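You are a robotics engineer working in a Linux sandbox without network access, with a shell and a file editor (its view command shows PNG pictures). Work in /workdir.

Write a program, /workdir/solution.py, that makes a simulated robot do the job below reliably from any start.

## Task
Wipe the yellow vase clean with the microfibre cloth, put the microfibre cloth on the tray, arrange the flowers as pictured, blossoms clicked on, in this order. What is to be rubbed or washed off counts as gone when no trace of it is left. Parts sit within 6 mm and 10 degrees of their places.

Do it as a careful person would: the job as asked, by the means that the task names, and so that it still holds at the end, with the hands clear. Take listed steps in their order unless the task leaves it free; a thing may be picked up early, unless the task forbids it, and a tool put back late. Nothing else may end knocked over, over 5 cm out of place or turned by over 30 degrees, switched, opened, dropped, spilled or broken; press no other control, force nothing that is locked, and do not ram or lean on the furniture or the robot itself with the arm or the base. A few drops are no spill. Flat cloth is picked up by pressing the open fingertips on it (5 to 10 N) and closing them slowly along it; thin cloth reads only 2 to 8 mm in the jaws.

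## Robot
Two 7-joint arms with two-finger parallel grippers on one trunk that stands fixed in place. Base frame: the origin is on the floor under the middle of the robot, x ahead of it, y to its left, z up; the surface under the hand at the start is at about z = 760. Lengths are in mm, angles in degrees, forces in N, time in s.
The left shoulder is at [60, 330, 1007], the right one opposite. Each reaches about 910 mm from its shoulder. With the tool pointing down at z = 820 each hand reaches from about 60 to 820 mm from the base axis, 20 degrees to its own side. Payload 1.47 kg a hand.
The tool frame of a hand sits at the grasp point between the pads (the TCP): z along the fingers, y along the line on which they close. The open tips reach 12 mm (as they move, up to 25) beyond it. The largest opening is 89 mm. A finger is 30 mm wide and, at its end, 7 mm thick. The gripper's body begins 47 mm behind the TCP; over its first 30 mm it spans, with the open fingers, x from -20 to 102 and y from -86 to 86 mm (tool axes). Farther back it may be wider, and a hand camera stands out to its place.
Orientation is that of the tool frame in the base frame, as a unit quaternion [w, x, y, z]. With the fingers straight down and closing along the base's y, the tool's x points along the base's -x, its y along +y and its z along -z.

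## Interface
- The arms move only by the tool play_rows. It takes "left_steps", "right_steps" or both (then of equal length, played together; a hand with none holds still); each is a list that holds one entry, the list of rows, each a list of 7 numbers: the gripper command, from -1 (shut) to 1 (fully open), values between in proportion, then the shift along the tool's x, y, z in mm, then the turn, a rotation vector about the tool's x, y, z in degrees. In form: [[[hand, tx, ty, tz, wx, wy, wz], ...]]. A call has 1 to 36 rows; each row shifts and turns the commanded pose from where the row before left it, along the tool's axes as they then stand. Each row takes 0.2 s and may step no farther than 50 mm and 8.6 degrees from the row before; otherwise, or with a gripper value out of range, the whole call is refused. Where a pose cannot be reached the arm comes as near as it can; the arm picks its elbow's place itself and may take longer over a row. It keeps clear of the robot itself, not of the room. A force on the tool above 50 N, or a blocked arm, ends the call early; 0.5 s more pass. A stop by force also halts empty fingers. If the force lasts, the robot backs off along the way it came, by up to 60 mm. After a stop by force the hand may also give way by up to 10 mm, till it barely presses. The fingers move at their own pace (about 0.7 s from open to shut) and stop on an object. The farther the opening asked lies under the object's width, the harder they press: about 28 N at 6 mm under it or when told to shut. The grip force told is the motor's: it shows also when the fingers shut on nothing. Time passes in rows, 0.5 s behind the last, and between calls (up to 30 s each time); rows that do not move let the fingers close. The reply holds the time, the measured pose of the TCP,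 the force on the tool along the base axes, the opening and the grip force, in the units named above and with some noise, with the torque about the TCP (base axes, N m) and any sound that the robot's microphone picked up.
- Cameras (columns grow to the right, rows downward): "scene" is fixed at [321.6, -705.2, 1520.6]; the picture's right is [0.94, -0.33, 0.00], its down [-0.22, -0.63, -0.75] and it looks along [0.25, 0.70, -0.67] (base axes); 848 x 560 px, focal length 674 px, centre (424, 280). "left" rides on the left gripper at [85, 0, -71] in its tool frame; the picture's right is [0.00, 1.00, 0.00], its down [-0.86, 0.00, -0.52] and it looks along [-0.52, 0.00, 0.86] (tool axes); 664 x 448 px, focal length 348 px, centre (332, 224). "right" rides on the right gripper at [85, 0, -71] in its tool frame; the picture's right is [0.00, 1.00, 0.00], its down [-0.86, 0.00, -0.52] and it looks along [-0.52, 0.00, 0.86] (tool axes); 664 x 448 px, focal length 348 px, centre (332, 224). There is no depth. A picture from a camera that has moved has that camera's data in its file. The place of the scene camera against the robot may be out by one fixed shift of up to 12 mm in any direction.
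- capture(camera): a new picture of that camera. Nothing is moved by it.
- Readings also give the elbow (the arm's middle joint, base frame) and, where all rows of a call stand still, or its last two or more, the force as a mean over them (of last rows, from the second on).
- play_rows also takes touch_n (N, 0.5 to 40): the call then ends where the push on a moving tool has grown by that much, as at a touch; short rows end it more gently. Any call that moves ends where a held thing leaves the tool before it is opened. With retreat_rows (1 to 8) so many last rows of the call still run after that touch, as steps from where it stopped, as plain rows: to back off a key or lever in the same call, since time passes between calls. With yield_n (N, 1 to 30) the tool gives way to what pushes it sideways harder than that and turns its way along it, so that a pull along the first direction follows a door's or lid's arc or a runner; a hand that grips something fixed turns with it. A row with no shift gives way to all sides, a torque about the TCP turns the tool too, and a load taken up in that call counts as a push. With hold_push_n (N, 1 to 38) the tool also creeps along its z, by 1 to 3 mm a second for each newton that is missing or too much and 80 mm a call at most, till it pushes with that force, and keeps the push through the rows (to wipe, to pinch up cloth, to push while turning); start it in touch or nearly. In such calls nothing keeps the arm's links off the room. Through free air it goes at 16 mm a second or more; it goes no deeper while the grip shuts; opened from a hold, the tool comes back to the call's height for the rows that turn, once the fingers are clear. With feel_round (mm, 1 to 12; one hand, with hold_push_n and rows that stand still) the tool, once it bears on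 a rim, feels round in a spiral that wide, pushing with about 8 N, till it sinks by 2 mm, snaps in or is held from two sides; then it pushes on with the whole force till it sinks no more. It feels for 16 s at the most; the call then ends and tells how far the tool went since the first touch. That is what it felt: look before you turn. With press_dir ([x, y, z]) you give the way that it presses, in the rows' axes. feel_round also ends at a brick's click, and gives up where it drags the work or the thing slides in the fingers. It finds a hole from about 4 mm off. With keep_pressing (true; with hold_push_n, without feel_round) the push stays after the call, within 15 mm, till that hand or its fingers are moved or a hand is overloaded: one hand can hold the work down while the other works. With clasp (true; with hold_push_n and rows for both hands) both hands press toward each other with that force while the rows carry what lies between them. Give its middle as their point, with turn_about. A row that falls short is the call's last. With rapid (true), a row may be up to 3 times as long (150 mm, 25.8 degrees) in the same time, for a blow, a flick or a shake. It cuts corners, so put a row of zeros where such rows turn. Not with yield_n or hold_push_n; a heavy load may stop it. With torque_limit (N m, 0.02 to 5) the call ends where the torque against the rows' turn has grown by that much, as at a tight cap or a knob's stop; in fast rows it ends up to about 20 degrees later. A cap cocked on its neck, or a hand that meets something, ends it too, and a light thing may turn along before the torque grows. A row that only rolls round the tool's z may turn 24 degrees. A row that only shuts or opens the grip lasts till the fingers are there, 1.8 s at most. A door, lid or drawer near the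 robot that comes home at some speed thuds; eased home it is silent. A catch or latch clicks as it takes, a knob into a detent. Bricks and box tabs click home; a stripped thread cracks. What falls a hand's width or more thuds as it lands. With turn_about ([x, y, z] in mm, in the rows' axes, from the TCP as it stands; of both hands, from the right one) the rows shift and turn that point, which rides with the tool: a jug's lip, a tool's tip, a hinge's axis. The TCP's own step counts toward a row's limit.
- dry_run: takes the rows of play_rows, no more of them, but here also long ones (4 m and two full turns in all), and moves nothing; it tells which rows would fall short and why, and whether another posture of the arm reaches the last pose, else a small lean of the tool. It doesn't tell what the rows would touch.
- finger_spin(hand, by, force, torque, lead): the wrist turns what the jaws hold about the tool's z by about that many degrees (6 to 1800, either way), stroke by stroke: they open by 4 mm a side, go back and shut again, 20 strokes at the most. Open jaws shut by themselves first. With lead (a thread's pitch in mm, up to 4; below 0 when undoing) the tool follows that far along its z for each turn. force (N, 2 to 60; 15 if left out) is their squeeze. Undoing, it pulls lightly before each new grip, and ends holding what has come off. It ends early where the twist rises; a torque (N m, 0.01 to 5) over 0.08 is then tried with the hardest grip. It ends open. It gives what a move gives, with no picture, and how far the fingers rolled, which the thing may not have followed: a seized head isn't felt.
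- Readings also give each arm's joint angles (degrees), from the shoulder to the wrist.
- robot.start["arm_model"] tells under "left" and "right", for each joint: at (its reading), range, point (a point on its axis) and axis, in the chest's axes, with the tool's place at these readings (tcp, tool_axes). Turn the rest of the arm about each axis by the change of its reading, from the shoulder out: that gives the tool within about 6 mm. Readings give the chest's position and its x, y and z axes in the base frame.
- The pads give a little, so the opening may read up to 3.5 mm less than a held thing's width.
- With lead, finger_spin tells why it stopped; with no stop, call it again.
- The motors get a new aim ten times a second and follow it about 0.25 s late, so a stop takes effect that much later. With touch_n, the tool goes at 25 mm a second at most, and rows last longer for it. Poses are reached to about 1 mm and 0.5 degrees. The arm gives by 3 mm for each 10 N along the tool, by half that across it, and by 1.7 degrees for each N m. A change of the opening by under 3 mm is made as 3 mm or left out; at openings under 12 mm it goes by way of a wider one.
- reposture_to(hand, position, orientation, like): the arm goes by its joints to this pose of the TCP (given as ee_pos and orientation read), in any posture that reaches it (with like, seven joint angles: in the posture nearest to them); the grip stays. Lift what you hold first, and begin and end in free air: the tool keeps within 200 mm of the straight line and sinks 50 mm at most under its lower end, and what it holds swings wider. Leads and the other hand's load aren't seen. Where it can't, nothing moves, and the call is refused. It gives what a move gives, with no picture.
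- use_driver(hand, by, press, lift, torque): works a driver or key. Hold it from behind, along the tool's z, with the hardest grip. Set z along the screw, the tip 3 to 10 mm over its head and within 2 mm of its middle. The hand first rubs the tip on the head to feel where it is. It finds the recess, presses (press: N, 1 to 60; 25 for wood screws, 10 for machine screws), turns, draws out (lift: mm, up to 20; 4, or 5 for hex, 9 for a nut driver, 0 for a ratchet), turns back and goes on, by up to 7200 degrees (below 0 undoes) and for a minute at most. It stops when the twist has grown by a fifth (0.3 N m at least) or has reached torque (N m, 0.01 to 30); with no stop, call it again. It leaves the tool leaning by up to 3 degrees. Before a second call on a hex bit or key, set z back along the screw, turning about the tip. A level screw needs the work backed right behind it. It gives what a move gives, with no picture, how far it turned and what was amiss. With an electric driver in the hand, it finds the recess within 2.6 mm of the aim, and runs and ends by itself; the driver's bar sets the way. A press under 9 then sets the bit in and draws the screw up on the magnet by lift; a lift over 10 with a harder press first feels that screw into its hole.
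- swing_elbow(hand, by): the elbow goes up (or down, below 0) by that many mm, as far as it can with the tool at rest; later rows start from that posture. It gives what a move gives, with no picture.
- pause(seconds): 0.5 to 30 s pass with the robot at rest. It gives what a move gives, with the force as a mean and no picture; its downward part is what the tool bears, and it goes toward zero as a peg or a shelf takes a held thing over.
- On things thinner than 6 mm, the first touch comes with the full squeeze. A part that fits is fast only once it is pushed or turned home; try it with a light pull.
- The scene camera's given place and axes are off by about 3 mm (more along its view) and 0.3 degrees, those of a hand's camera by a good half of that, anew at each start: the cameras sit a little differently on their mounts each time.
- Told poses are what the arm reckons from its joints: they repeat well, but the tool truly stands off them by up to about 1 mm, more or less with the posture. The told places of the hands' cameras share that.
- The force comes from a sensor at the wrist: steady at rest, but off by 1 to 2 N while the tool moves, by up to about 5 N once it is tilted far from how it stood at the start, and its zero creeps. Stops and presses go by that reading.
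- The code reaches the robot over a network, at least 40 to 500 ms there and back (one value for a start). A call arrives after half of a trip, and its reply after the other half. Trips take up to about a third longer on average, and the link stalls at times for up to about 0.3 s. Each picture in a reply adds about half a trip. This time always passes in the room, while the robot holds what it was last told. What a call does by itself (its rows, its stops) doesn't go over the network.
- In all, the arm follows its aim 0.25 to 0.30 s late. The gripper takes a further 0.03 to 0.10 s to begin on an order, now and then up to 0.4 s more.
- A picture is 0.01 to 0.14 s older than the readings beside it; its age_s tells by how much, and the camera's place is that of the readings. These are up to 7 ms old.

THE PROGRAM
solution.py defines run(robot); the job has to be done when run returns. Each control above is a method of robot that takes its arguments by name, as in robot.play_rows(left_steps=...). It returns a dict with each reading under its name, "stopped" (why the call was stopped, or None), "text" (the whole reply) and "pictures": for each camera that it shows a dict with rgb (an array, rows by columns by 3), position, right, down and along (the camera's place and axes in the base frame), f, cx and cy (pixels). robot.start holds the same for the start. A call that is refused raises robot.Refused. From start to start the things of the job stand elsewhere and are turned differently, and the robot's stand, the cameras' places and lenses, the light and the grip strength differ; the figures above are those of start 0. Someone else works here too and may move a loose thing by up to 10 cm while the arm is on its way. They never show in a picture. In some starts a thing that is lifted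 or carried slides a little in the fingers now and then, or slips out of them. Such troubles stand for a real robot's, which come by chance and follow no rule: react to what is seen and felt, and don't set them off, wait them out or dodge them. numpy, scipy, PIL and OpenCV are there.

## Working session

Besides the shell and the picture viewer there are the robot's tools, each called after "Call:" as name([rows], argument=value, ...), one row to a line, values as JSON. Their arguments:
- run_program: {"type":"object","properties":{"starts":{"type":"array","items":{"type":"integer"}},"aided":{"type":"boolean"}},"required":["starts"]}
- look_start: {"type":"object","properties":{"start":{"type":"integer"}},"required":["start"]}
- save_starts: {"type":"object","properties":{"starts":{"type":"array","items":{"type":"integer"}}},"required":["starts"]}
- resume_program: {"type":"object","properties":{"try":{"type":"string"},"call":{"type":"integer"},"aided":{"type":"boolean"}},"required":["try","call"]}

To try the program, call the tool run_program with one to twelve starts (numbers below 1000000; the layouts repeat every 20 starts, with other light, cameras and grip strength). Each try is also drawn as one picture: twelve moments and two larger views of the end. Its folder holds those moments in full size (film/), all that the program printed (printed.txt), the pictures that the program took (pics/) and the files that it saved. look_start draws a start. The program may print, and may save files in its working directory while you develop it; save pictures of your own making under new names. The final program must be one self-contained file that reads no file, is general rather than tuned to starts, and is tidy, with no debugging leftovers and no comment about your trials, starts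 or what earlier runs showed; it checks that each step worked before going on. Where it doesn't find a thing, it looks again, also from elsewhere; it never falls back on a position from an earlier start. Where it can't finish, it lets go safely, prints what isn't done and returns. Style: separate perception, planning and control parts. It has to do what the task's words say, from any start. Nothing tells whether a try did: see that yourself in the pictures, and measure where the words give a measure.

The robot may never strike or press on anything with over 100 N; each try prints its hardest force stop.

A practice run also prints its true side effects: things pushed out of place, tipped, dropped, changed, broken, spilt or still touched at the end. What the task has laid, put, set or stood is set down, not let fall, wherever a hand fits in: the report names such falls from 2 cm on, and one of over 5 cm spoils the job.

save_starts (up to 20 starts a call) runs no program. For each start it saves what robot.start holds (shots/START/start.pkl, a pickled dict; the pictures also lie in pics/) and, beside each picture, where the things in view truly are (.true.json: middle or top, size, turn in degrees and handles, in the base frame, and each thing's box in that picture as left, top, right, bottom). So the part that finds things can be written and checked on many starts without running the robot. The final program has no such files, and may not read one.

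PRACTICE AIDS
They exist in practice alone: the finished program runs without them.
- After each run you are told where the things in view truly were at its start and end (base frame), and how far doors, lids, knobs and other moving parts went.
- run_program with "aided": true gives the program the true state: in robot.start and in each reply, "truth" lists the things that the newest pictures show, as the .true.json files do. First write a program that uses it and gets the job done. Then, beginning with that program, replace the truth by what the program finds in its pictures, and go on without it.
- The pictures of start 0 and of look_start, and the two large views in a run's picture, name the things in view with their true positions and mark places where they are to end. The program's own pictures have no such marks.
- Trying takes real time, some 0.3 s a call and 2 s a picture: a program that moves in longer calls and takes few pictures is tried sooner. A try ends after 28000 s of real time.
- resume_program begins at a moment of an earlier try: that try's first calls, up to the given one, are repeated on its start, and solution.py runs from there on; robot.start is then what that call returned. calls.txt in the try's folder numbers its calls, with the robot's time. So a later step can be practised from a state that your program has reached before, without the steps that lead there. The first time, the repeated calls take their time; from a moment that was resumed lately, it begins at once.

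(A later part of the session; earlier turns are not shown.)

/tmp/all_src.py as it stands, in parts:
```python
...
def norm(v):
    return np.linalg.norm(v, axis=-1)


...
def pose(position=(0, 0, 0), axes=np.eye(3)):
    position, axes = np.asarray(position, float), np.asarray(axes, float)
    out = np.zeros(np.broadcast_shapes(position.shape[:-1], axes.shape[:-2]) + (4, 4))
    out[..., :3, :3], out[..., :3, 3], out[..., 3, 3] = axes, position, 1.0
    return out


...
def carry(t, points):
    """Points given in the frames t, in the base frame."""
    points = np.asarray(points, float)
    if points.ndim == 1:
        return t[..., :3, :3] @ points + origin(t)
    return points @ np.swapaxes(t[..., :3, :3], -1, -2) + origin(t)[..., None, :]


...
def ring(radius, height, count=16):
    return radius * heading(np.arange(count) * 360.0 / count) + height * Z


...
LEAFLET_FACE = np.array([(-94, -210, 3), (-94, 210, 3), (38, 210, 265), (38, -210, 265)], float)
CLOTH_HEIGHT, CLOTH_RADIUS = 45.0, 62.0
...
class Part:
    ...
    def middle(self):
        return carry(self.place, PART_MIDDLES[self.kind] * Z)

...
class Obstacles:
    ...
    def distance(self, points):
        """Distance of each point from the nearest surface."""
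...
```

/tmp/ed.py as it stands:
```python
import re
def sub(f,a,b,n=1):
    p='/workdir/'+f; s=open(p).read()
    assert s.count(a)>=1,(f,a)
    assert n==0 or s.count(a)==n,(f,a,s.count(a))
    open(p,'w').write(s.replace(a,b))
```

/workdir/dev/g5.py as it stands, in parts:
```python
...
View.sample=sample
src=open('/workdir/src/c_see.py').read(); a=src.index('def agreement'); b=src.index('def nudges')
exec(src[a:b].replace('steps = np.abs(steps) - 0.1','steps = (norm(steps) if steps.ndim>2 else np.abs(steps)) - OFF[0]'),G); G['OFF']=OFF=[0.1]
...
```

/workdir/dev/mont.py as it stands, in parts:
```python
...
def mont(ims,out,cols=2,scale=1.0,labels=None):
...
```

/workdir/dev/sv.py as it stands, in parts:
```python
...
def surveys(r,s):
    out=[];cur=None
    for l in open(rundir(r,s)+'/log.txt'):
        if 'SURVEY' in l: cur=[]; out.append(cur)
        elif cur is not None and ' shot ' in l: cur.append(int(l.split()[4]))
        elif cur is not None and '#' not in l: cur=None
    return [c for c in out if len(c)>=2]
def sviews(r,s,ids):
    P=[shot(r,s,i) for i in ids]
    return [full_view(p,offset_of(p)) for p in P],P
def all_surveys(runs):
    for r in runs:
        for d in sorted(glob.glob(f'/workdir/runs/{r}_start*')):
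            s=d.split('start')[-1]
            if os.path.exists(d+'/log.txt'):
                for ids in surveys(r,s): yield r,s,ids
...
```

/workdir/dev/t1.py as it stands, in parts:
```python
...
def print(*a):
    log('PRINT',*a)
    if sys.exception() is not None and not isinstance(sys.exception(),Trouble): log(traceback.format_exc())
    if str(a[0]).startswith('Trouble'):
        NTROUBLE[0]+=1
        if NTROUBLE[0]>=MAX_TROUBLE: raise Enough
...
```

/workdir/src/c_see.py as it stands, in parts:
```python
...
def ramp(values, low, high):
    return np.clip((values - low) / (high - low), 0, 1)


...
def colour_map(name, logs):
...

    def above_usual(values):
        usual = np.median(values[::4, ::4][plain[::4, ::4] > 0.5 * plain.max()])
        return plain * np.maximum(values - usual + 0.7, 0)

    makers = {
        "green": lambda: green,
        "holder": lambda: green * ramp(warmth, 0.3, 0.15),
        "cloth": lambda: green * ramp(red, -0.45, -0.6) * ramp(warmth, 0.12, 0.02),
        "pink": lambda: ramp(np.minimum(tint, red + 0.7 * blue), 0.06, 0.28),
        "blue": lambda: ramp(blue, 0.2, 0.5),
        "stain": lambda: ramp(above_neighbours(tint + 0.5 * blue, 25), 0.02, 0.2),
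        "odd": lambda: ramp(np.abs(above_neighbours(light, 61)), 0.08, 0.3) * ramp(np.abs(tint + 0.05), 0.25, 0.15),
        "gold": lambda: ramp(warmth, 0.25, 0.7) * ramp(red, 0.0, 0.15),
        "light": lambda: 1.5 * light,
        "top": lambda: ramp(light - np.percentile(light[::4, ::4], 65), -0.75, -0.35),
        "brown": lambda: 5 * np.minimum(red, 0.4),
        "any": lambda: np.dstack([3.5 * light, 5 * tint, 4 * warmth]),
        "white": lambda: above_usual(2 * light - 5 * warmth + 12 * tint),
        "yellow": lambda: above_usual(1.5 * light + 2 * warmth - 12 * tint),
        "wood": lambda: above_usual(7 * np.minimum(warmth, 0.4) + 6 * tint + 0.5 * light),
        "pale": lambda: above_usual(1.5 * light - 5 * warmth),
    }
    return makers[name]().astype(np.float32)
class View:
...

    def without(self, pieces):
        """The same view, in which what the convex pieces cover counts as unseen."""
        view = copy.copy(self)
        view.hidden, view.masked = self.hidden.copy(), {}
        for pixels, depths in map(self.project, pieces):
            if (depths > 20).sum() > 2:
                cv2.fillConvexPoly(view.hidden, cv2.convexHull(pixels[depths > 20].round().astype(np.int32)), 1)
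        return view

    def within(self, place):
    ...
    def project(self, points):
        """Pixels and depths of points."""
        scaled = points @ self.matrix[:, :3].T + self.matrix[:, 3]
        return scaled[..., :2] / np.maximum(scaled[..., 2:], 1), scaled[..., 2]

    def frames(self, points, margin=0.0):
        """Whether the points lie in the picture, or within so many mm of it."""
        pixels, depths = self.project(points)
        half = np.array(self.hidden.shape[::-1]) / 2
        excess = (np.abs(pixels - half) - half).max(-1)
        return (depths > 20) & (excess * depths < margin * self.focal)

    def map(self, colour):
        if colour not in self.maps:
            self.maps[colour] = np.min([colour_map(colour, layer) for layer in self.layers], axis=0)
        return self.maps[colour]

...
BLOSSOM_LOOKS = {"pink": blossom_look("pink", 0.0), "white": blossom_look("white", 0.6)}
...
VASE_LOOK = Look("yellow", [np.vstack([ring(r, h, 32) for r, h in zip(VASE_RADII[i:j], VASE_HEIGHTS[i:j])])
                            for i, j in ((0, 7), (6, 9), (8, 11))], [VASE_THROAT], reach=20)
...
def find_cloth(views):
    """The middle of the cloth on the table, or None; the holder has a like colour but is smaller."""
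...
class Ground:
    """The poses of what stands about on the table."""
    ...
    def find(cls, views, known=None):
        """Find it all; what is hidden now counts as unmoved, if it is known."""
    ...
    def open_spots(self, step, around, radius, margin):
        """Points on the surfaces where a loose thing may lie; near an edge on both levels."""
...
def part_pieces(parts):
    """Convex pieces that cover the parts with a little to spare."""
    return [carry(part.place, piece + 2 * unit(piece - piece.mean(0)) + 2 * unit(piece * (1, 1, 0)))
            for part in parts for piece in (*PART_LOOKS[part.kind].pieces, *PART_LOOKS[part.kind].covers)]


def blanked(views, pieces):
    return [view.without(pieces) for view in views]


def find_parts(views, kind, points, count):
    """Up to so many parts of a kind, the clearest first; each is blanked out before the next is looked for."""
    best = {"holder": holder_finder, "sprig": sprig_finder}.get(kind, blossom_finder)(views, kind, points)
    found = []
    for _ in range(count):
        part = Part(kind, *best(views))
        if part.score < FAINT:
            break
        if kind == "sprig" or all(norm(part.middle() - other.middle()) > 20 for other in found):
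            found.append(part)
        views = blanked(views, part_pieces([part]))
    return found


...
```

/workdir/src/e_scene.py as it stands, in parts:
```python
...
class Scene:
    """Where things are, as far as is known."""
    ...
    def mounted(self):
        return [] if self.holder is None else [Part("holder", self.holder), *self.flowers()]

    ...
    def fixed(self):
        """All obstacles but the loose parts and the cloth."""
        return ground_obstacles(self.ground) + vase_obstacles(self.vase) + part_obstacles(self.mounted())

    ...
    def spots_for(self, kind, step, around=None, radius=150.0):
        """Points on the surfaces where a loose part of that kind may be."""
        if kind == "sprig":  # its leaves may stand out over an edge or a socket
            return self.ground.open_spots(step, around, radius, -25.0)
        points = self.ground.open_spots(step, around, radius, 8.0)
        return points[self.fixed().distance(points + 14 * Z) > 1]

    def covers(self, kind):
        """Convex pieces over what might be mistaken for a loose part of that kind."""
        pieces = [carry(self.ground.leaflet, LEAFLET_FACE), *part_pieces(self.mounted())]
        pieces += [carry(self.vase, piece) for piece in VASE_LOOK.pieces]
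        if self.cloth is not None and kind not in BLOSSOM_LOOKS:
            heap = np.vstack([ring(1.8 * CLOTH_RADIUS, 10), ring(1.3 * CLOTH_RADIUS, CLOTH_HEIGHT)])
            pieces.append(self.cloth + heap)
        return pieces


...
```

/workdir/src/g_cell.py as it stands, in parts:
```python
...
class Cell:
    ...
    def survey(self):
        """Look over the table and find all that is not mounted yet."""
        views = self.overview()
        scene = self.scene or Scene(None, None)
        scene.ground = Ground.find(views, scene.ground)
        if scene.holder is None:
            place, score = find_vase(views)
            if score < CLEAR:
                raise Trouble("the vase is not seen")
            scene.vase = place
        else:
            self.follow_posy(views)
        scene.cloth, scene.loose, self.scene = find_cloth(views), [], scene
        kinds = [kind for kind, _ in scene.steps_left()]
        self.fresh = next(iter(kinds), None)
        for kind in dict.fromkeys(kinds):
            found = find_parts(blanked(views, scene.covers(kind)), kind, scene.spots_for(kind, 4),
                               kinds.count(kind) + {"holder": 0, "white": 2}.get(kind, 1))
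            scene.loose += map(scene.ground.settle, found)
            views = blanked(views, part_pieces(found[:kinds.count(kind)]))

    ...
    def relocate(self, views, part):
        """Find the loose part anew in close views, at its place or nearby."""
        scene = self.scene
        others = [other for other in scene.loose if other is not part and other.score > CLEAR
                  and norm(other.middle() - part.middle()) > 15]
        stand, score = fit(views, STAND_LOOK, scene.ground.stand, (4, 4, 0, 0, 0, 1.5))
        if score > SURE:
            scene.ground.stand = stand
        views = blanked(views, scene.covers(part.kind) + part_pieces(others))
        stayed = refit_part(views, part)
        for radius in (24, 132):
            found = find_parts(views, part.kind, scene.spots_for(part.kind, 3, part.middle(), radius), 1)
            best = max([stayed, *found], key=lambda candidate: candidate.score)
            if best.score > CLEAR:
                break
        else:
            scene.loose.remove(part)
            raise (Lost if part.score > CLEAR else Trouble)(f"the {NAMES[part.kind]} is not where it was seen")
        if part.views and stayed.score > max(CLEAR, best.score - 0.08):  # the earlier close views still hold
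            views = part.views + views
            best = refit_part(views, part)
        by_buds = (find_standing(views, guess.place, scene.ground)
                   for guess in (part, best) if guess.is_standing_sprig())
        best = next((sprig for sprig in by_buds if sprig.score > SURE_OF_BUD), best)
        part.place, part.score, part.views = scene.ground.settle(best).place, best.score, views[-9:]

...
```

```bash
cd /workdir; grep -n "covers(" src/*.py dev/mock.py dev/x3*.py dev/t1.py; python - <<'EOF'
exec(open('/tmp/ed.py').read())
sub('src/c_see.py','''    def without(self, pieces):
        """The same view, in which what the convex pieces cover counts as unseen."""
        view = copy.copy(self)
        view.hidden, view.masked = self.hidden.copy(), {}
        for pixels, depths in map(self.project, pieces):
            if (depths > 20).sum() > 2:
                cv2.fillConvexPoly(view.hidden, cv2.convexHull(pixels[depths > 20].round().astype(np.int32)), 1)
        return view
''','''    def without(self, pieces, colour=None):
        """The same view, in which what the convex pieces cover counts as unseen; or only what has a colour there."""
        view, cover = copy.copy(self), np.zeros_like(self.hidden)
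        for pixels, depths in map(self.project, pieces):
            if (depths > 20).sum() > 2:
                cv2.fillConvexPoly(cover, cv2.convexHull(pixels[depths > 20].round().astype(np.int32)), 1)
        if colour:
            cover &= cv2.dilate((self.map(colour) > 0.3).astype(np.uint8), np.ones((5, 5), np.uint8))
        view.hidden, view.masked = self.hidden | cover, {}
        return view
''')
sub('src/c_see.py','''        "cloth": lambda:''','''        "teal": lambda: green * ramp(red, -0.55, -0.7),
        "cloth": lambda:''')
sub('src/e_scene.py','''    def covers(self, kind):
        """Convex pieces over what might be mistaken for a loose part of that kind."""
        pieces = [carry(self.ground.leaflet, LEAFLET_FACE), *part_pieces(self.mounted())]
        pieces += [carry(self.vase, piece) for piece in VASE_LOOK.pieces]
        if self.cloth is not None and kind not in BLOSSOM_LOOKS:
            heap = np.vstack([ring(1.8 * CLOTH_RADIUS, 10), ring(1.3 * CLOTH_RADIUS, CLOTH_HEIGHT)])
            pieces.append(self.cloth + heap)
        return pieces
''','''    def screened(self, views, kind):
        """The views without what might be mistaken for a loose part of that kind."""
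        if self.cloth is not None and kind not in BLOSSOM_LOOKS:
            heap = self.cloth + np.vstack([ring(2 * CLOTH_RADIUS, 5), ring(1.5 * CLOTH_RADIUS, CLOTH_HEIGHT)])
            views = [view.without([heap], "teal") for view in views]
        return blanked(views, [carry(self.ground.leaflet, LEAFLET_FACE), *part_pieces(self.mounted()),
                               *(carry(self.vase, piece) for piece in VASE_LOOK.pieces)])
''')
sub('src/g_cell.py','find_parts(blanked(views, scene.covers(kind)), kind,','find_parts(scene.screened(views, kind), kind,')
sub('src/g_cell.py','blanked(views, scene.covers(part.kind) + part_pieces(others))','blanked(scene.screened(views, part.kind), part_pieces(others))')
EOF
cat dev/x31.py | head -40; cat dev/x30.py | head -60
```

```text
src/e_scene.py:113:    def covers(self, kind):
src/g_cell.py:129:            found = find_parts(blanked(views, scene.covers(kind)), kind, scene.spots_for(kind, 4),
src/g_cell.py:160:        views = blanked(views, scene.covers(part.kind) + part_pieces(others))
from fv import *
import json
np.set_printoptions(suppress=True,precision=1,linewidth=200)
start=pickle.load(open('/workdir/shots/18/start.pkl','rb'))
K={a:Kinematics(start,a) for a in SIDES}; J={a:parked(K[a],a) for a in SIDES}
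def full_view(p,off=None):
    v=view_of(p,off); o=opposite(p['cam'])
    (c,),r=K[o].balls(J[o],hand_balls(50)); d=v.project(c)[1]
    return v.without(ball_pieces(np.column_stack([c,r])[d>r]))
def offset_of(p):
    R=p['read']; c=p['cam']; w,x,y,z=R[c+'_orientation']
    return origin(pose(R[c+'_ee_pos'],Rotation.from_quat([x,y,z,w]).as_matrix())@CAMERA_IN_TOOL)-p['position']
if __name__=='__main__':
  r,s='025','1018'
  P=[shot(r,s,i) for i in range(127,135)]
  print([offset_of(p) for p in P])
  V=[full_view(p,offset_of(p)) for p in P]
  for n,f in (('stand',find_stand),('tray',find_tray),('leaflet',find_leaflet),('bottle',find_bottle)):
    p,sc=f(V); print(n,origin(p),round(yaw(p)),round(sc,2))
  print(find_cloth(V))
  for n,look,cor,yaws in (('tray',TRAY_LOOK,top_corners(TRAY_SIZE),np.arange(0,180,10)),('leaf',LEAFLET_LOOK,LEAFLET_FACE,np.arange(-45,46,5))):
    cue = Cue(look.colour, *border(cor, 18))
    for st in search(V, [cue], turned(spots(22), turn(Z, yaws)), 8, 60, look.reach, points=cor):
        p,sc=fit(V,look,st,(14, 14, 0, 0, 0, 6), widths=(12, 10, 8, 6, 5, 4, 3, 2, 2, 1.5),stiffness=0.002); print(n,origin(p),round(yaw(p)),round(sc,2))
  p,_=find_tray(V)
  for a in (0,180): print(a,fit(V,TRAY_LOOK,p@turn(Z,a),(5,5,0,0,0,1.5))[1])
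from fv import *
import os
np.set_printoptions(suppress=True,precision=1,linewidth=200)
r,s='025','1018'; F=fits(r,s)
if not os.path.exists('/workdir/v/g1018.pkl'):
    V=[view_of(shot(r,s,i)) for i in range(127,135)]
    pickle.dump(vars(Ground.find(V)),open('/workdir/v/g1018.pkl','wb'))
start=pickle.load(open('/workdir/shots/18/start.pkl','rb'))
K={a:Kinematics(start,a) for a in SIDES}; J={a:parked(K[a],a) for a in SIDES}
sc=Scene(Ground(**pickle.load(open('/workdir/v/g1018.pkl','rb'))),None); sc.put_holder(F[41]['after']); sc.cloth=np.array([686,66,760.])
for k in range(5): sc.sprigs[k]=inverse(sc.holder)@sc.seats('sprig',k)[0]
sc.loose=[Part('pink',pose((x,y,z))) for x,y,z in ((261,-163,760),(353,-104,772),(471,-66,760),(401,-359,760))]
P=Planner(sc,K,J)
print(origin(sc.ground.table),origin(sc.ground.stand),origin(sc.ground.tray), F[43]['after'], F[43]['shots'][0][1])
held=Held(Part('white',F[43]['after']),BY_PETALS)
if __name__=='__main__':
    ground=sc.ground; obstacles=sc.obstacles()
    points = ground.open_spots(40, None, 0.0, 65.0)
    points = points[(points[:, 2] == TABLE_Z) & (ground.height(points, 40) == TABLE_Z)]
    room = Obstacles(obstacles.rods, obstacles.boxes, 0.0).distance(points + 15 * Z)
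    costs = np.clip(1 - room / 75, 0, None) * 4 + np.where(room < 28, np.inf, 0)
    for kinematics in K.values():
        tools = frame(points + 40 * Z, -Z, points - kinematics.points[0])
        joints, reached = kinematics.solve(tools)
        costs += np.where(reached, kinematics.strain(joints), 3)
    for i in np.argsort(costs)[:40]: print(points[i],round(costs[i],2),round(room[i]))
    print(P.rest('right',held), P.put('right',held,0), P.lean_costs('right','white',0), P.lean_costs('left','white',0))
```

```bash
cd /workdir; python - <<'EOF'
exec(open('/tmp/ed.py').read())
sub('src/e_scene.py','''        if kind == "sprig":  # its leaves may stand out over an edge or a socket
            return self.ground.open_spots(step, around, radius, -25.0)
        points = self.ground.open_spots(step, around, radius, 8.0)
        return points[self.fixed().distance(points + 14 * Z) > 1]
''','''        if kind == "sprig":  # its leaves may stand out over an edge or a socket
            points = self.ground.open_spots(step, around, radius, -25.0)
        else:
            points = self.ground.open_spots(step, around, radius, 8.0)
            points = points[self.fixed().distance(points + 14 * Z) > 1]
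        if self.cloth is None:
            return points
        return np.vstack([points, points[norm((points - self.cloth)[:, :2]) < CLOTH_RADIUS] + CLOTH_HEIGHT / 2 * Z])
''')
EOF
cd dev; cat > cm3.py <<'EOF'
from sv import *
part=int(sys.argv[1]); jobs=[]
for r,s,ids in all_surveys(['025','026','027']): jobs.append((r,s,ids))
first={}
for r,s,ids in jobs: first.setdefault((r,s),ids)
jobs=[j for j in jobs if j[2]!=first[j[:2]]]
last={}
for j in jobs: last[j[:2]]=j
jobs=list(last.values())+[j for j in jobs if j[1]=='1061'][:4]
for r,s,ids in jobs[part::2]:
    V,P=sviews(r,s,ids); T=[t for p in P for t in p['truth'] or []]
    g=Ground.find(sviews(r,s,first[(r,s)])[0]); vase=[t for t in T if 'yellow' in t['name']][0]['centre']
    sc=Scene(g,pose((vase[0],vase[1],760.))); sc.cloth=find_cloth(V)
    out=[]
    for kind in ('sprig','white','pink'):
        W=blanked(sc.screened(V,kind),[np.array(vase)+np.vstack([ring(45,60),ring(95,215)])])
        for p in find_parts(W,kind,sc.spots_for(kind,4,sc.cloth,90),1):
            d=min([norm(p.middle()-t['centre']) for t in T if kind in t['name']] or [999]); out.append('%s %.2f off %.0f z%.0f'%(kind,p.score,d,p.middle()[2]))
    print(r,s,ids[0],out,flush=True)
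EOF
export OMP_NUM_THREADS=1; (timeout 550 python cm3.py 0 > /tmp/cm0.txt 2>&1 &  timeout 550 python cm3.py 1 > /tmp/cm1.txt 2>&1; wait); cat /tmp/cm0.txt /tmp/cm1.txt
```

```text
025 1005 87 []
025 1012 207 ['white 0.25 off 670 z770', 'pink 0.41 off 3 z768']
025 1018 127 ['white 0.18 off 581 z774']
025 1030 176 []
026 1042 182 []
026 1049 133 []
026 1057 204 ['white 0.20 off 393 z773']
027 1064 138 []
027 1072 170 ['white 0.22 off 366 z771']
027 1075 186 []
027 1061 55 ['sprig 0.66 off 7 z771', 'white 0.24 off 418 z776']
027 1061 150 ['sprig 0.51 off 2 z777', 'white 0.24 off 468 z777']
025 1008 241 []
025 1016 81 []
025 1021 177 ['white 0.27 off 387 z776']
025 1033 184 []
026 1043 170 []
026 1051 182 ['white 0.18 off 407 z798']
027 1061 251 ['sprig 0.63 off 6 z773', 'white 0.26 off 466 z776']
027 1070 191 ['white 0.18 off 411 z775']
027 1073 134 []
027 1078 194 ['sprig 0.45 off 300 z785']
027 1061 137 ['sprig 0.61 off 4 z774', 'white 0.21 off 305 z777']
027 1061 167 ['sprig 0.66 off 6 z773', 'white 0.21 off 342 z775']
```

```bash
cd /workdir; awk '$1>128 && $1<160' runs/027_start1064/log.txt | cut -c1-200 | head -70; cat src/f_arm.py
```

```text
 128.3   834    #55 play r [219.6, 25.7, 902.0] F [0.6, -0.3, 0.1] w 11.3 q [88, 3, 9, 140, -65, 77, -126]   
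 129.6   846    #56 play l [368.7, 12.5, 903.0] F [0.5, -0.1, -0.2] w 88.9 q [42, -1, 4, 129, 0, 52, 46]   
 130.6   857    #57 play l [368.4, 13.1, 963.7] F [-0.2, -0.2, 0.0] w 88.9 q [42, -5, 4, 123, 0, 62, 46]   
 130.6   857 LAY_CLOTH
 132.9   879    #58 repo l [418.9, 321.7, 1109.7] F [0.7, -0.2, 0.2] w 88.9 q [-10, -23, 8, 116, 5, 86, 31]   
 134.8   897    #59 repo l [247.1, 458.3, 1210.2] F [0.1, -0.1, 0.2] w 88.9 q [-65, -42, 14, 109, 10, 111, 15]   
 136.1   910    #60 repo l [169.7, 580.5, 1150.0] F [0.5, -0.2, 0.0] w 88.9 q [-66, -36, 0, 118, 0, 98, 0]   
 136.1   914    #REFUSED reposture_to it found no way there; nothing moved
 136.1   916    #REFUSED reposture_to it found no way there; nothing moved
 136.1   917    #REFUSED reposture_to it found no way there; nothing moved
 137.8   927    #61 repo r [202.7, 38.1, 949.1] F [0.6, -0.6, 0.5] w 11.3 q [89, 0, 11, 137, -62, 83, -130]   
 137.8   929    #REFUSED reposture_to it found no way there; nothing moved
 140.7   954    #62 play r [182.1, 42.9, 995.4] F [0.6, -0.5, 0.2] w 11.3 q [20, 44, 101, 130, -80, 128, -121]   
 140.7   955    #REFUSED reposture_to it found no way there; nothing moved
 141.7   962    #63 play r [181.9, 43.0, 995.1] F [0.5, -0.3, 0.2] w 11.3 q [20, 44, 101, 130, -80, 128, -121]   
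 142.5   970    #64 play r [181.9, 43.0, 995.1] F [0.5, -0.5, 0.0] w 11.3 q [20, 44, 101, 130, -80, 128, -121]   
 142.5   970 PRINT Trouble: the right hand does not arrive.
 143.8   982    #65 play r [201.6, 38.1, 948.6] F [0.1, -0.4, 0.2] w 11.3 q [18, 47, 96, 134, -84, 124, -119]   
 143.8   982 LAY_CLOTH
 143.8   992    #REFUSED reposture_to it found no way there; nothing moved
 143.8   993    #REFUSED reposture_to it found no way there; nothing moved
 143.8   994    #REFUSED reposture_to it found no way there; nothing moved
 146.0  1003    #66 repo r [188.6, 19.5, 948.2] F [0.2, -0.7, 0.3] w 11.3 q [16, 44, 99, 138, -80, 122, -117]   
 146.0  1004    #REFUSED reposture_to it found no way there; nothing moved
 146.9  1011    #67 play r [185.8, 16.9, 948.3] F [0.4, -0.4, 0.2] w 11.3 q [16, 44, 100, 138, -79, 122, -117]   
 147.8  1019    #68 play r [185.8, 15.3, 948.4] F [0.5, -0.8, 0.0] w 11.3 q [16, 44, 100, 138, -79, 122, -117]   
 147.8  1019 PRINT Trouble: the right hand does not arrive.
 148.6  1027    #69 play r [188.3, 20.7, 948.1] F [0.3, -0.2, 0.0] w 11.3 q [17, 43, 99, 137, -79, 122, -117]   
 148.6  1027 LAY_CLOTH
 148.6  1032    #REFUSED reposture_to it found no way there; nothing moved
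 151.4  1053    #70 repo r [301.9, -159.9, 954.5] F [0.4, -0.6, 0.5] w 11.3 q [20, 7, 48, 128, -40, 106, -118]   
 153.2  1073    #71 repo r [356.1, -214.7, 1117.5] F [0.4, 0.1, -0.9] w 10.1 q [22, -30, 0, 120, 0, 90, -118]   
 155.6  1097    #72 repo r [647.8, 15.1, 929.6] F [0.2, -0.2, -0.2] w 10.1 q [30, 49, 1, 51, -1, 80, -119]   
 157.1  1112    #73 play r [648.8, 14.9, 823.3] F [-0.2, -0.1, 1.0] w 10.1 q [29, 52, 2, 63, -2, 65, -119]   
 158.6  1133    #74 play r [648.7, 15.6, 812.5] F [0.3, 0.5, 2.6] w 10.1 q [29, 53, 2, 64, -2, 64, -118] {'touch_n': 3}  stopped in row 5 (right hand): the force on the tool changed by as much as was 
 158.6  1133   touch -> True 17.55 
 159.8  1152    #75 play r [648.2, 14.8, 811.8] F [0.1, -0.2, -0.2] w 60.1 q [29, 53, 2, 64, -2, 63, -118]   
# =============================================================================
# Control: one arm
# =============================================================================
class Arm:
    """Moves one arm and keeps its readings."""

    def __init__(self, robot, side):
        self.robot, self.side = robot, side
        self.kinematics = Kinematics(robot.start, side)
        self.partner, self.held, self.parked = None, None, False
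        self.command, self.heard = 1.0, ""
        self._read(robot.start)
        self.aim = self.refuge = self.tool  # the commanded pose, and the last one in free air
        self.camera_offset = origin(self.tool @ CAMERA_IN_TOOL) - robot.start["pictures"][side]["position"]

    def _read(self, reply):
        w, x, y, z = reply[f"{self.side}_orientation"]
        self.tool = pose(reply[f"{self.side}_ee_pos"], Rotation.from_quat([x, y, z, w]).as_matrix())
        self.joints = np.array(reply[f"{self.side}_joint angles"], float)
        self.opening = float(reply[f"{self.side}_grip_width"])
        self.heard += str(reply.get("heard") or "")
        self.stopped = reply.get("stopped")
        if self.stopped:  # after a stop, the rows of both hands go on from where they stand
            self.aim, self.partner.aim = self.tool, self.partner.tool
        if self.held and self.opening < EMPTY:
            kind, self.held = self.held.part.kind, None
            raise Lost(f"the {NAMES[kind]} has slipped out of the {self.side} hand")

    def hand(self):
        return self.held.hand() if self.held else hand_balls(self.opening)

    def obstacles(self):
        return self.kinematics.obstacles(self.joints, self.hand())

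    def load(self):
        """The held part where it is now."""
        return Part(self.held.part.kind, self.tool @ self.held.part.place)

    def play(self, rows, **options):
        """Play the rows; tells whether they ran to their end."""
        for i in range(0, len(rows), 36):
            steps = [[float(value) for value in row] for row in rows[i:i + 36]]
            try:
                self._read(self.robot.play_rows(**{f"{self.side}_steps": [steps]}, **options))
            except self.robot.Refused as refusal:
                self.aim = self.tool
                raise Trouble(f"a move of the {self.side} hand was refused: {refusal}") from refusal
            if self.stopped:
                return False
        return True

    def move(self, *goals, step=45.0, opening=None, **options):
        """Go through the tool poses in straight lines; tells whether nothing stopped the hand."""
        if opening is not None:
            self.command = min(1.0, 2 * opening / FULL_OPENING - 1)
        rows = []
        for goal in goals:
            count = max(norm(origin(goal) - origin(self.aim)) / step, norm(turn_between(self.aim, goal)) / 8.4)
            way = blend(self.aim, goal, max(1, math.ceil(count)))
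            rows += [[self.command, *origin(inverse(a) @ b), *turn_between(a, b)] for a, b in zip(way, way[1:])]
            self.aim = goal
        return self.play(rows, **options)

    def error(self, goal):
        return norm(origin(goal) - origin(self.tool)) + 2 * norm(turn_between(self.tool, goal))

    def head_for(self, *goals, **options):
        """Move through free air, as near to the last goal as the arm gets."""
        if not self.move(*goals, **options):
            raise Trouble(f"the {self.side} hand was stopped: {self.stopped}")
        if self.error(goals[-1]) > 3.5:
            self.aim = self.tool

    def go(self, *goals, **options):
        """Move through free air and make sure of arriving."""
        self.head_for(*goals, **options)
        if self.error(goals[-1]) > 3.5:
            self.head_for(goals[-1], step=15)
        if self.error(goals[-1]) > 6:
            raise Trouble(f"the {self.side} hand does not arrive")

    def touch(self, goal, force, step=4.0):
        """Creep toward the goal; tells whether the hand met something on the way."""
        start = self.aim
        if self.move(goal, step=step, touch_n=force):
            return False
        way = unit(origin(goal) - origin(start))
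        self.aim = pose(origin(start) + way * dot(way, origin(self.tool) - origin(start)), goal[:3, :3])
        return True

    def grip(self, opening):
        """Set the opening; 0 shuts the fingers with full force."""
        self.move(self.aim, opening=opening)
        return self.opening

    def seize(self, part, grip):
        """Shut the fingers on the part and make sure that they hold something of its width."""
        if not grip.widths[0] <= self.grip(0) <= grip.widths[1]:
            width = self.opening
            self.grip(grip.opening)
            raise Trouble(f"the {self.side} hand shut to {width:.1f} mm on the {NAMES[part.kind]}'s {grip.name}")
        self.held = Held(Part(part.kind, inverse(self.tool) @ part.place), grip)

    def release(self):
        """Open the fingers; gives the part where it was let go."""
        part, opening, self.held = self.load(), self.held.grip.opening, None
        self.grip(opening)
        return part

    def press(self, force, direction, rows=3):
        """Push with that force in a direction of the base frame."""
        self.play([[self.command, 0, 0, 0, 0, 0, 0]] * rows, hold_push_n=force,
                  press_dir=(unit(direction) @ self.tool[:3, :3]).tolist())
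        self.aim = self.tool

    def swing(self, goal, splits=3):
        """Go to the joint angles along the straight line in joint space."""
        way = origin(self.kinematics.forward(np.linspace(self.joints, goal, 9))[0])
        bulge = norm(way - np.linspace(way[0], way[-1], 9)).max()
        sag = min(way[0, 2], way[-1, 2]) - way[:, 2].min()
        tool = self.kinematics.forward(goal)[0][0]
        if splits == 0 or (bulge < 120 and sag < 25):
            x, y, z, w = Rotation.from_matrix(tool[:3, :3]).as_quat().tolist()
            try:
                reply = self.robot.reposture_to(hand=self.side, position=origin(tool).tolist(),
                                                orientation=[w, x, y, z], like=goal.tolist())
            except self.robot.Refused:
                if splits == 0:
                    return self.go(tool)
            else:
                self.aim = self.refuge = tool
                self._read(reply)
                if self.stopped or self.error(tool) > 15:
                    self.aim = self.refuge = self.tool
                    raise Trouble(f"the {self.side} arm was stopped: {self.stopped}")
                return None
        self.swing((self.joints + goal) / 2, splits - 1)
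        return self.swing(goal, splits - 1)
```

```bash
cd /workdir; grep -c REFUSED runs/02[2-7]_start*/log.txt | grep -v ":0"; sed -n '/^class Kinematics/,$p' src/d_plan.py
```

```text
runs/022_start1004/log.txt:5
runs/022_start1007/log.txt:3
runs/022_start1011/log.txt:2
runs/023_start1000/log.txt:1
runs/023_start1010/log.txt:1
runs/023_start1015/log.txt:3
runs/023_start1017/log.txt:5
runs/024_start110/log.txt:1
runs/024_start112/log.txt:1
runs/024_start515/log.txt:2
runs/025_start1012/log.txt:2
runs/025_start1024/log.txt:4
runs/025_start1030/log.txt:1
runs/026_start1046/log.txt:1
runs/026_start1051/log.txt:2
runs/026_start1054/log.txt:2
runs/026_start1057/log.txt:1
runs/027_start1064/log.txt:11
runs/027_start1072/log.txt:3
runs/027_start1078/log.txt:2
class Kinematics:
    """Forward and inverse kinematics of one arm, for many poses at once."""

    LEVER = 300.0  # weighs turns against shifts

    def __init__(self, start, side):
        model, chest = start["arm_model"][side], np.array(start["chest position"], float)
        self.rest = np.array(model["at"], float)
        self.limits = np.array(model["range"], float) + (6, -6)
        self.limits[3] = (32, 166)
        self.points = np.array(model["point"], float) + chest
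        self.axes = unit(model["axis"])
        tool_axes = Rotation.from_matrix(np.array(model["tool_axes"], float).T).as_matrix()
        self.tool = pose(np.array(model["tcp"], float) + chest, tool_axes)
        self.skew = np.array([np.cross(np.eye(3), a) for a in self.axes])

    def forward(self, joints):
        """Tool poses, and a point on each joint's axis with that axis."""
        angles = np.radians(np.atleast_2d(joints) - self.rest)[..., None, None]
        count = len(angles)
        rotation, shift = np.tile(np.eye(3), (count, 1, 1)), np.zeros((count, 3))
        points, axes = np.empty((count, 7, 3)), np.empty((count, 7, 3))
        for i, skew in enumerate(self.skew):
            points[:, i], axes[:, i] = rotation @ self.points[i] + shift, rotation @ self.axes[i]
            rotation = rotation @ (np.eye(3) + np.sin(angles[:, i]) * skew
                                   + (1 - np.cos(angles[:, i])) * (skew @ skew))
            shift = points[:, i] - rotation @ self.points[i]
        return pose(shift, rotation) @ self.tool, points, axes

    def _error(self, joints, goals):
        tool, points, axes = self.forward(joints)
        r = goals[..., :3, :3] @ tool[:, :3, :3].transpose(0, 2, 1)
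        sine = (r[:, (2, 0, 1), (1, 2, 0)] - r[:, (1, 2, 0), (2, 0, 1)]) / 2
        angle = np.arctan2(norm(sine), (np.trace(r, axis1=1, axis2=2) - 1) / 2)
        error = np.hstack([(origin(goals) - origin(tool)) / self.LEVER, unit(sine) * angle[:, None]])
        levers = np.cross(axes, origin(tool)[:, None] - points) / self.LEVER
        return error, np.concatenate([levers, axes], 2).transpose(0, 2, 1)

    def follow(self, joints, goals, rounds=5, relax=0):
        """Joint angles near the given ones that reach the goals, and whether they do.

        During the first `relax` rounds the elbow and wrist also drift to an easy posture.
        """
        joints = np.array(np.atleast_2d(joints), float)
        for i in range(rounds):
            error, jacobian = self._error(joints, goals)
            wish = np.radians(joints) * (0, 0, -0.4, 0, -0.2, 0, 0) * (i < relax)
            square = jacobian @ jacobian.transpose(0, 2, 1) + 4e-4 * np.eye(6)
            rest = error[..., None] - jacobian @ wish[..., None]
            step = np.degrees((jacobian.transpose(0, 2, 1) @ np.linalg.solve(square, rest))[..., 0] + wish)
            joints += step * np.minimum(1, 30 / np.maximum(np.abs(step).max(1), 1e-9))[:, None]
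            if relax:
                joints[:, 6] = wrap(joints[:, 6])
            joints[:, :6] = np.clip(joints[:, :6], self.limits[:6, 0], self.limits[:6, 1])
        reached = norm(self._error(joints, goals)[0]) * self.LEVER < 1.0
        return joints, reached & (np.abs(joints[:, 6]) < self.limits[6, 1])

    def solve(self, goals):
        """Elbow-up joint angles for the goals, and whether they reach them."""
        wrist = carry(goals, -250.0 * Z) - self.points[0]
        joints = np.tile([0.0, -5.0, 0.0, 110.0, 0.0, 65.0, 0.0], (len(goals), 1))
        joints[:, 0] = azimuth_of(wrist) * np.sign(self.axes[0, 2])
        tool, _, axes = self.forward(joints)
        x_now, x_goal = axis_of(tool, 0), axis_of(goals, 0)
        joints[:, 6] = np.degrees(np.arctan2(dot(np.cross(x_now, x_goal), axes[:, 6]), dot(x_now, x_goal)))
        return self.follow(joints, goals, rounds=18, relax=12)

    def strain(self, joints):
        """How awkward the postures are: 0 is easy, 1 is near some limit."""
        size = np.abs(joints)
        terms = [(size[:, 2] / 70) ** 2, (size[:, 4] / 110) ** 2, (size[:, 6] / 170) ** 8,
                 np.clip((58 - joints[:, 3]) / 24, 0, 1) ** 2, np.clip((joints[:, 3] - 150) / 16, 0, 1) ** 2,
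                 np.clip(1 - size[:, 5] / 20, 0, 1) * (0.2 + size[:, 4] / 60)]
        return np.sum(terms, axis=0)

    def balls(self, joints, hand):
        """Centres and radii of balls that fill the hand (given in the tool frame) and the arm."""
        tool, points, axes = self.forward(joints)
        shoulder, elbow, wrist = points[:, 0], points[:, 3], points[:, 4]
        forearm = axes[:, 4] * np.sign(dot(axes[:, 4], elbow - wrist))[:, None]
        links = [wrist + d * forearm for d in (0, 70, 140, 210, 280)]
        links += [elbow + share * (shoulder - elbow) for share in (0, 0.33, 0.66, 1)]
        radii = (72, 62, 62, 62, 66, 95, 85, 85, 105)
        centres = np.concatenate([carry(tool, hand[:, :3]), np.stack(links, 1)], 1)
        return centres, np.concatenate([hand[:, 3], radii])

    def obstacles(self, joints, hand, margin=0.0):
        """The arm as the other one has to keep clear of it; its own guard wants more room around the shoulder."""
        centres, radii = self.balls(joints, hand)
        balls = zip(centres.reshape(-1, 3), np.tile(radii + margin, len(centres)))
        column = (self.points[0] - 250 * Z, self.points[0] + 80 * Z, 140.0)
        return Obstacles([column, *((centre, centre, radius) for centre, radius in balls)])


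class Obstacles:
    """The table top with rods (two ends, radius) and boxes (pose, half sizes) on it."""

    def __init__(self, rods=(), boxes=(), floor=TABLE_Z):
        self.rods, self.boxes, self.floor = list(rods), list(boxes), floor

    def __add__(self, other):
        return Obstacles(self.rods + other.rods, self.boxes + other.boxes, max(self.floor, other.floor))

    def near(self, point, radius):
        """Those of the obstacles that come so near to the point."""
        rods = [(a, b, r) for a, b, r in self.rods if norm(point - (a + b) / 2) < radius + r + norm(b - a) / 2]
        boxes = [box for box in self.boxes if Obstacles(boxes=[box], floor=0.0).distance(point) < radius]
        return Obstacles(rods, boxes, self.floor)

    def distance(self, points):
        """Distance of each point from the nearest surface."""
        flat = points.reshape(-1, 3).astype(np.float32)
        least = flat[:, 2] - self.floor
        if self.rods:
            starts, ends, radii = (np.array(v, np.float32) for v in zip(*self.rods))
            spans = ends - starts
            lengths = np.maximum(dot(spans, spans), 1e-6)
            centre = flat.mean(0)
            starts = starts - centre
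            for i in range(0, len(flat), 8000):
                part = flat[i:i + 8000] - centre
                along = part @ spans.T - dot(starts, spans)
                share = np.clip(along / lengths, 0, 1)
                square = (dot(part, part)[:, None] - 2 * part @ starts.T + dot(starts, starts)
                          - share * (2 * along - share * lengths))
                gaps = np.sqrt(np.maximum(square, 0)) - radii
                least[i:i + 8000] = np.minimum(least[i:i + 8000], gaps.min(1))
        for place, half in self.boxes:
            excess = np.abs(carry(inverse(place), flat)) - half
            least = np.minimum(least, norm(np.maximum(excess, 0)) + np.minimum(excess.max(1), 0))
        return least.reshape(points.shape[:-1])

    def clearance(self, centres, radii):
        """The least gap around each set of balls."""
        return (self.distance(centres) - radii).min(-1)


@dataclass
class Reach:
    """What one arm can do among the obstacles, with the hand as it is (balls in the tool frame)."""
    kinematics: Kinematics
    hand: np.ndarray
    obstacles: Obstacles

    def hand_gap(self, tools):
        return self.obstacles.clearance(carry(tools, self.hand[:, :3]), self.hand[:, 3])

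    def gap(self, joints):
        return self.obstacles.clearance(*self.kinematics.balls(joints, self.hand))

    def rate(self, stages, least_gap, joints=None):
        """Judge candidates that pass through the stacks of tool poses in turn.

        Returns the joint angles at the first stage and the worst strain on the way,
        which is infinite where a candidate does not work.
        """
        first, strain = np.zeros((len(stages[0]), 7)), np.full(len(stages[0]), np.inf)
        alive = np.arange(len(strain))
        for stage in reversed(stages):
            if len(alive):
                alive = alive[self.hand_gap(stage[alive]) >= least_gap]
        if not len(alive):
            return first, strain
        if joints is None:
            joints, good = self.kinematics.solve(stages[0][alive])
        else:
            joints, good = self.kinematics.follow(np.tile(joints, (len(alive), 1)), stages[0][alive], 8)
        first[alive], worst = joints, self.kinematics.strain(joints)
        for stage in stages[1:]:
            before = joints
            joints, reached = self.kinematics.follow(joints, stage[alive])
            good &= reached & (np.abs(joints - before).max(1) < 35)
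            worst = np.maximum(worst, self.kinematics.strain(joints))
        if good.any():
            good[good] = np.minimum(self.gap(joints[good]), self.gap(first[alive[good]])) >= least_gap - 0.2
        strain[alive[good]] = worst[good]
        return first, strain

    def _waypoints(self, start, goal):
        """Postures above and around the two ends, and high ones between them."""
        nodes = []
        for joints in (start, goal):
            tool = self.kinematics.forward(joints)[0][0]
            inward = unit((self.kinematics.points[0] - origin(tool)) * (1, 1, 0))
            up, back, side = grid((0, 60, 130, 220, 320), (-80, 0, 80, 170), (-120, 0, 120))
            offsets = up[:, None] * Z + back[:, None] * inward + side[:, None] * np.cross(Z, inward)
            tools = np.vstack([shifted(tool, offsets), backed(tool, np.array([40.0, 90.0, 150.0]))])
            found, good = self.kinematics.follow(np.tile(joints, (len(tools), 1)), tools, 8)
            nodes += list(found[good])
        for joints in np.linspace(start, goal, 4):
            nodes += [(joints[0], shoulder, 0, elbow, 0, wrist, joints[6])
                      for shoulder, elbow, wrist in ((-30, 120, 90), (-15, 95, 100), (0, 70, 95), (-15, 110, 55))]
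        return np.array(nodes)

    def path(self, start, goal, margin, shun=None):
        """Joint angles to pass through from start to goal, keeping the margin where the ends allow; or None.

        shun tells of points how much the hand had better not stop there.
        """
        ends, weights = np.array([start, goal]), np.array([1, 1, 1, 0.8, 0.5, 0.5, 0.3])
        end_tools, end_gaps = self.kinematics.forward(ends)[0], self.gap(ends)

        def snag(a, b):
            """The posture between the two that lacks the most room, or None."""
            way = np.linspace(a, b, int(np.abs(a - b) @ weights / 2.5) + 3)
            for joints in (way[::5], way):
                away = norm(origin(self.kinematics.forward(joints)[0])[:, None] - origin(end_tools))
                need = np.minimum(margin, (end_gaps - 3 + np.maximum(0.15, 0.15 - end_gaps / 40) * away).min(1))
                lack = need - self.gap(joints)
                if lack.max() > 0:
                    return joints[lack.argmax()]
            return None

        if snag(start, goal) is None:
            return [goal]
        nodes = self._waypoints(start, goal)
        nodes = np.vstack([ends, nodes[self.gap(nodes) >= margin]])
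        spans = (nodes - nodes[:, None]) * weights
        lengths, checked = norm(spans) + 15, np.zeros(spans.shape[:2], bool)
        if shun:
            lengths += 100 * shun(origin(self.kinematics.forward(nodes)[0]))
        for _ in range(500):
            distance, before = csgraph.dijkstra(lengths, indices=0, return_predecessors=True)
            if not np.isfinite(distance[1]):
                break
            route = [1]
            while route[0]:
                route.insert(0, before[route[0]])
            for a, b in zip(route, route[1:]):
                blocked = None if checked[a, b] else snag(nodes[a], nodes[b])
                checked[a, b] = True
                if blocked is not None:  # steps that pass near the snag become dearer too
                    to_snag = ((blocked - nodes) * weights)[:, None]
                    share = np.clip(dot(to_snag, spans) / (dot(spans, spans) + 1e-9), 0, 1)
                    lengths[(norm(to_snag - share[..., None] * spans) < 10) & ~checked] += 30
                    lengths[a, b] = 0
                    break
            else:
                return list(nodes[route[1:]])
        return None
```

```bash
cd /workdir/dev; cat > cm4.py <<'EOF'
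from sv import *
r,s='027','1078'; V,P=sviews(r,s,surveys(r,s)[-1]); c=find_cloth(V); tiles=[]
for v,p in zip(V,P):
    if not v.frames(c): continue
    w=copy.copy(v); w.hidden=np.zeros_like(v.hidden)
    heap=c + np.vstack([ring(2 * CLOTH_RADIUS, 5), ring(1.5 * CLOTH_RADIUS, CLOTH_HEIGHT)])
    m=w.without([heap],'teal').hidden; left=(v.map('green')>0.5)&(w.without([heap]).hidden>0)&(m==0)
    L=v.layers[0]; red,blue=L[...,0]-L[...,1],L[...,2]-L[...,1]
    if left.sum(): print(left.sum(),np.percentile(red[left],(10,50,90)).round(2).tolist(),np.percentile((.5*red-.85*blue)[left],(10,50,90)).round(2).tolist())
    im=p['rgb'].copy(); im2=im.copy(); im2[left]=(255,0,0)
    q=v.project(c)[0].round().astype(int); h=110
    for i in (im,im2): tiles.append(cv2.resize(cv2.copyMakeBorder(i,400,400,400,400,0)[q[1]+400-h:q[1]+400+h,q[0]+400-h:q[0]+400+h],(300,300)))
mont(tiles,'/workdir/v/m.png',4,1.0)
EOF
python cm4.py
```

```text
1820 [-0.56, -0.53, -0.44] [0.06, 0.1, 0.16]
837 [-0.57, -0.54, -0.38] [0.06, 0.11, 0.17]
```

View /workdir/v/m.png

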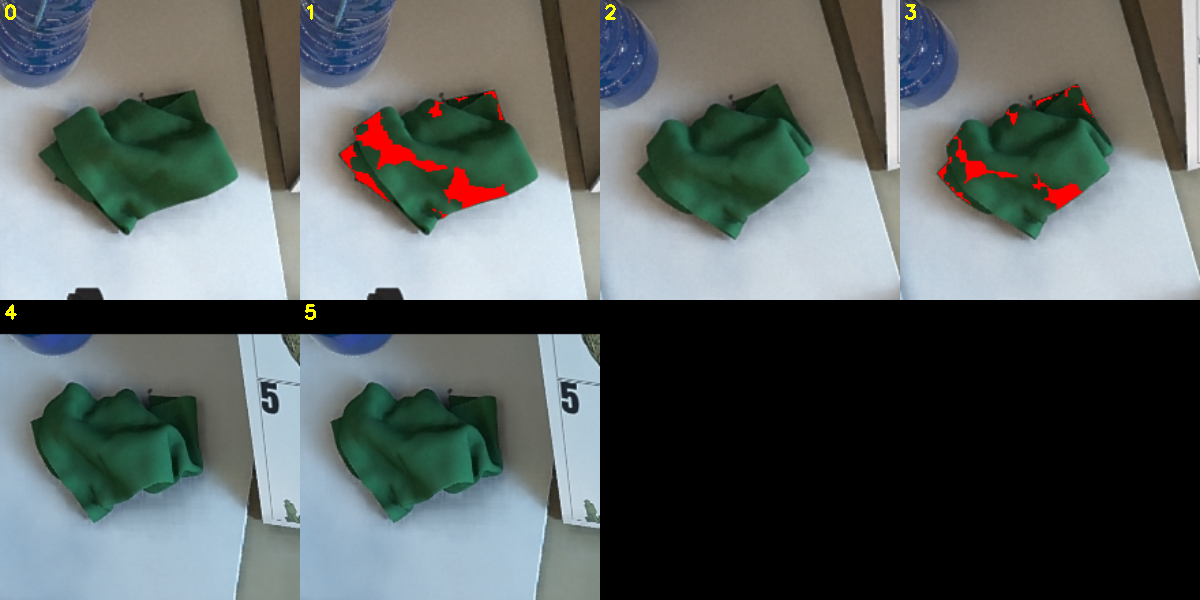

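```bash
cd /workdir/dev; cat > cm5.py <<'EOF'
from sv import *
rows=[]
for r,s,ids in all_surveys(['023','025','026','027']):
    V,P=sviews(r,s,ids); T=[t for p in P for t in p['truth'] or []]
    cl=[t for t in T if 'cloth' in t['name']]
    if not cl or s=='1061' and ids[0]>10: continue
    c=np.array(cl[0]['centre'],float)
    for v,p in zip(V,P):
        if not v.frames(c,-60): continue
        L=v.layers[0]; red,blue=L[...,0]-L[...,1],L[...,2]-L[...,1]; warm=.5*red-.85*blue; g=(v.map('green')>0.5)&(v.hidden==0)
        w=copy.copy(v); w.hidden=np.zeros_like(v.hidden)
        m=(w.without([c+np.vstack([ring(85,-15),ring(70,20)])]).hidden>0)&g
        m&=w.without([np.array(t['centre'])+np.vstack([ring(50,-70),ring(50,70)]) for t in T if t['name'] in('sprig','stem holder')]).hidden==0
        sp=[np.array(t['centre'])+np.vstack([ring(14,-10),ring(14,10)]) for t in T if t['name']=='sprig']
        ms=(w.without(sp).hidden>0)&g
        if m.sum()<2000: continue
        w0=np.median(warm[m]); row=[w0]
        for thr in (0.12,0.2,0.255,w0+0.25,w0+0.3,w0+0.35,w0+0.4):
            k=cv2.dilate(((warm<thr)&g).astype(np.uint8),np.ones((5,5),np.uint8))>0
            row+=[(m&~k).sum(),(ms&~k).sum()/ms.sum() if ms.sum()>200 else np.nan]
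        rows.append(row)
R=np.array(rows); print(len(R),'w0',np.percentile(R[:,0],(0,10,50,90,100)).round(2).tolist())
for j,n in enumerate(('0.12','0.2','0.255','+.25','+.3','+.35','+.4')):
    print(n,'leak px p50/p95/max',np.percentile(R[:,1+2*j],(50,95,100)).tolist(),'sprig kept p5/p25/p50',np.nanpercentile(R[:,2+2*j],(5,25,50)).round(2).tolist())
EOF
time python cm5.py
```

```text
263 w0 [-0.32, -0.26, -0.19, -0.12, 0.02]
0.12 leak px p50/p95/max [0.0, 0.0, 384.0] sprig kept p5/p25/p50 [0.3, 0.55, 0.7]
0.2 leak px p50/p95/max [0.0, 0.0, 0.0] sprig kept p5/p25/p50 [0.1, 0.31, 0.45]
0.255 leak px p50/p95/max [0.0, 0.0, 0.0] sprig kept p5/p25/p50 [0.04, 0.19, 0.31]
+.25 leak px p50/p95/max [0.0, 0.0, 329.0] sprig kept p5/p25/p50 [0.52, 0.74, 0.86]
+.3 leak px p50/p95/max [0.0, 0.0, 7.0] sprig kept p5/p25/p50 [0.36, 0.63, 0.77]
+.35 leak px p50/p95/max [0.0, 0.0, 0.0] sprig kept p5/p25/p50 [0.21, 0.47, 0.63]
+.4 leak px p50/p95/max [0.0, 0.0, 0.0] sprig kept p5/p25/p50 [0.11, 0.32, 0.47]
real	0m9.666s
user	0m8.581s
sys	0m0.492s
```

```bash
cd /workdir; python - <<'EOF'
exec(open('/tmp/ed.py').read())
sub('src/c_see.py','''    def without(self, pieces, colour=None):
        """The same view, in which what the convex pieces cover counts as unseen; or only what has a colour there."""
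        view, cover = copy.copy(self), np.zeros_like(self.hidden)
        for pixels, depths in map(self.project, pieces):
            if (depths > 20).sum() > 2:
                cv2.fillConvexPoly(cover, cv2.convexHull(pixels[depths > 20].round().astype(np.int32)), 1)
        if colour:
            cover &= cv2.dilate((self.map(colour) > 0.3).astype(np.uint8), np.ones((5, 5), np.uint8))
        view.hidden, view.masked = self.hidden | cover, {}
        return view
''','''    def without(self, pieces):
        """The same view, in which what the convex pieces cover counts as unseen."""
        view = copy.copy(self)
        view.hidden, view.masked = self.hidden.copy(), {}
        for pixels, depths in map(self.project, pieces):
            if (depths > 20).sum() > 2:
                cv2.fillConvexPoly(view.hidden, cv2.convexHull(pixels[depths > 20].round().astype(np.int32)), 1)
        return view
''')
sub('src/c_see.py','''        "teal": lambda: green * ramp(red, -0.55, -0.7),
''','')
sub('src/c_see.py','''        "light": lambda: 1.5 * light,
''','''        "warm": lambda: warmth,
        "light": lambda: 1.5 * light,
''')
sub('src/c_see.py','''def find_parts(views, kind, points, count):''','''def past_cloth(view, middle):
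    """The view without the cloth that lies about there; leaves on or beside it have a warmer green."""
    heap = middle + np.vstack([ring(2 * CLOTH_RADIUS, 5), ring(1.5 * CLOTH_RADIUS, CLOTH_HEIGHT)])
    past, warmth = view.without([heap]), view.map("warm")
    green = (past.hidden > view.hidden) & (view.map("green") > 0.5)
    cloth = green & (warmth < np.median(np.append(warmth[green], 0)) + 0.3)
    past.hidden = view.hidden | cv2.dilate(cloth.astype(np.uint8), np.ones((5, 5), np.uint8))
    return past


def find_parts(views, kind, points, count):''')
sub('src/e_scene.py','''            heap = self.cloth + np.vstack([ring(2 * CLOTH_RADIUS, 5), ring(1.5 * CLOTH_RADIUS, CLOTH_HEIGHT)])
            views = [view.without([heap], "teal") for view in views]
''','''            views = [past_cloth(view, self.cloth) for view in views]
''')
EOF
cd dev; sed -i "s/for kind in ('sprig','white','pink')/for kind in ('sprig','holder')/; s/all_surveys(\['025','026','027'\])/all_surveys(['022','023','025','026','027'])/" cm3.py;  export OMP_NUM_THREADS=1; (timeout 550 python cm3.py 0 > /tmp/cm0.txt 2>&1 &  timeout 550 python cm3.py 1 > /tmp/cm1.txt 2>&1; wait); cat /tmp/cm0.txt /tmp/cm1.txt | grep -v '\[\]'; cat /tmp/cm?.txt | wc -l
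```

```text
023 1015 312 ['sprig 0.31 off 361 z825']
027 1061 55 ['sprig 0.46 off 6 z773']
027 1061 150 ['sprig 0.37 off 6 z780']
027 1061 251 ['sprig 0.38 off 7 z772']
027 1061 137 ['sprig 0.41 off 9 z770']
027 1061 167 ['sprig 0.43 off 5 z773']
38
```

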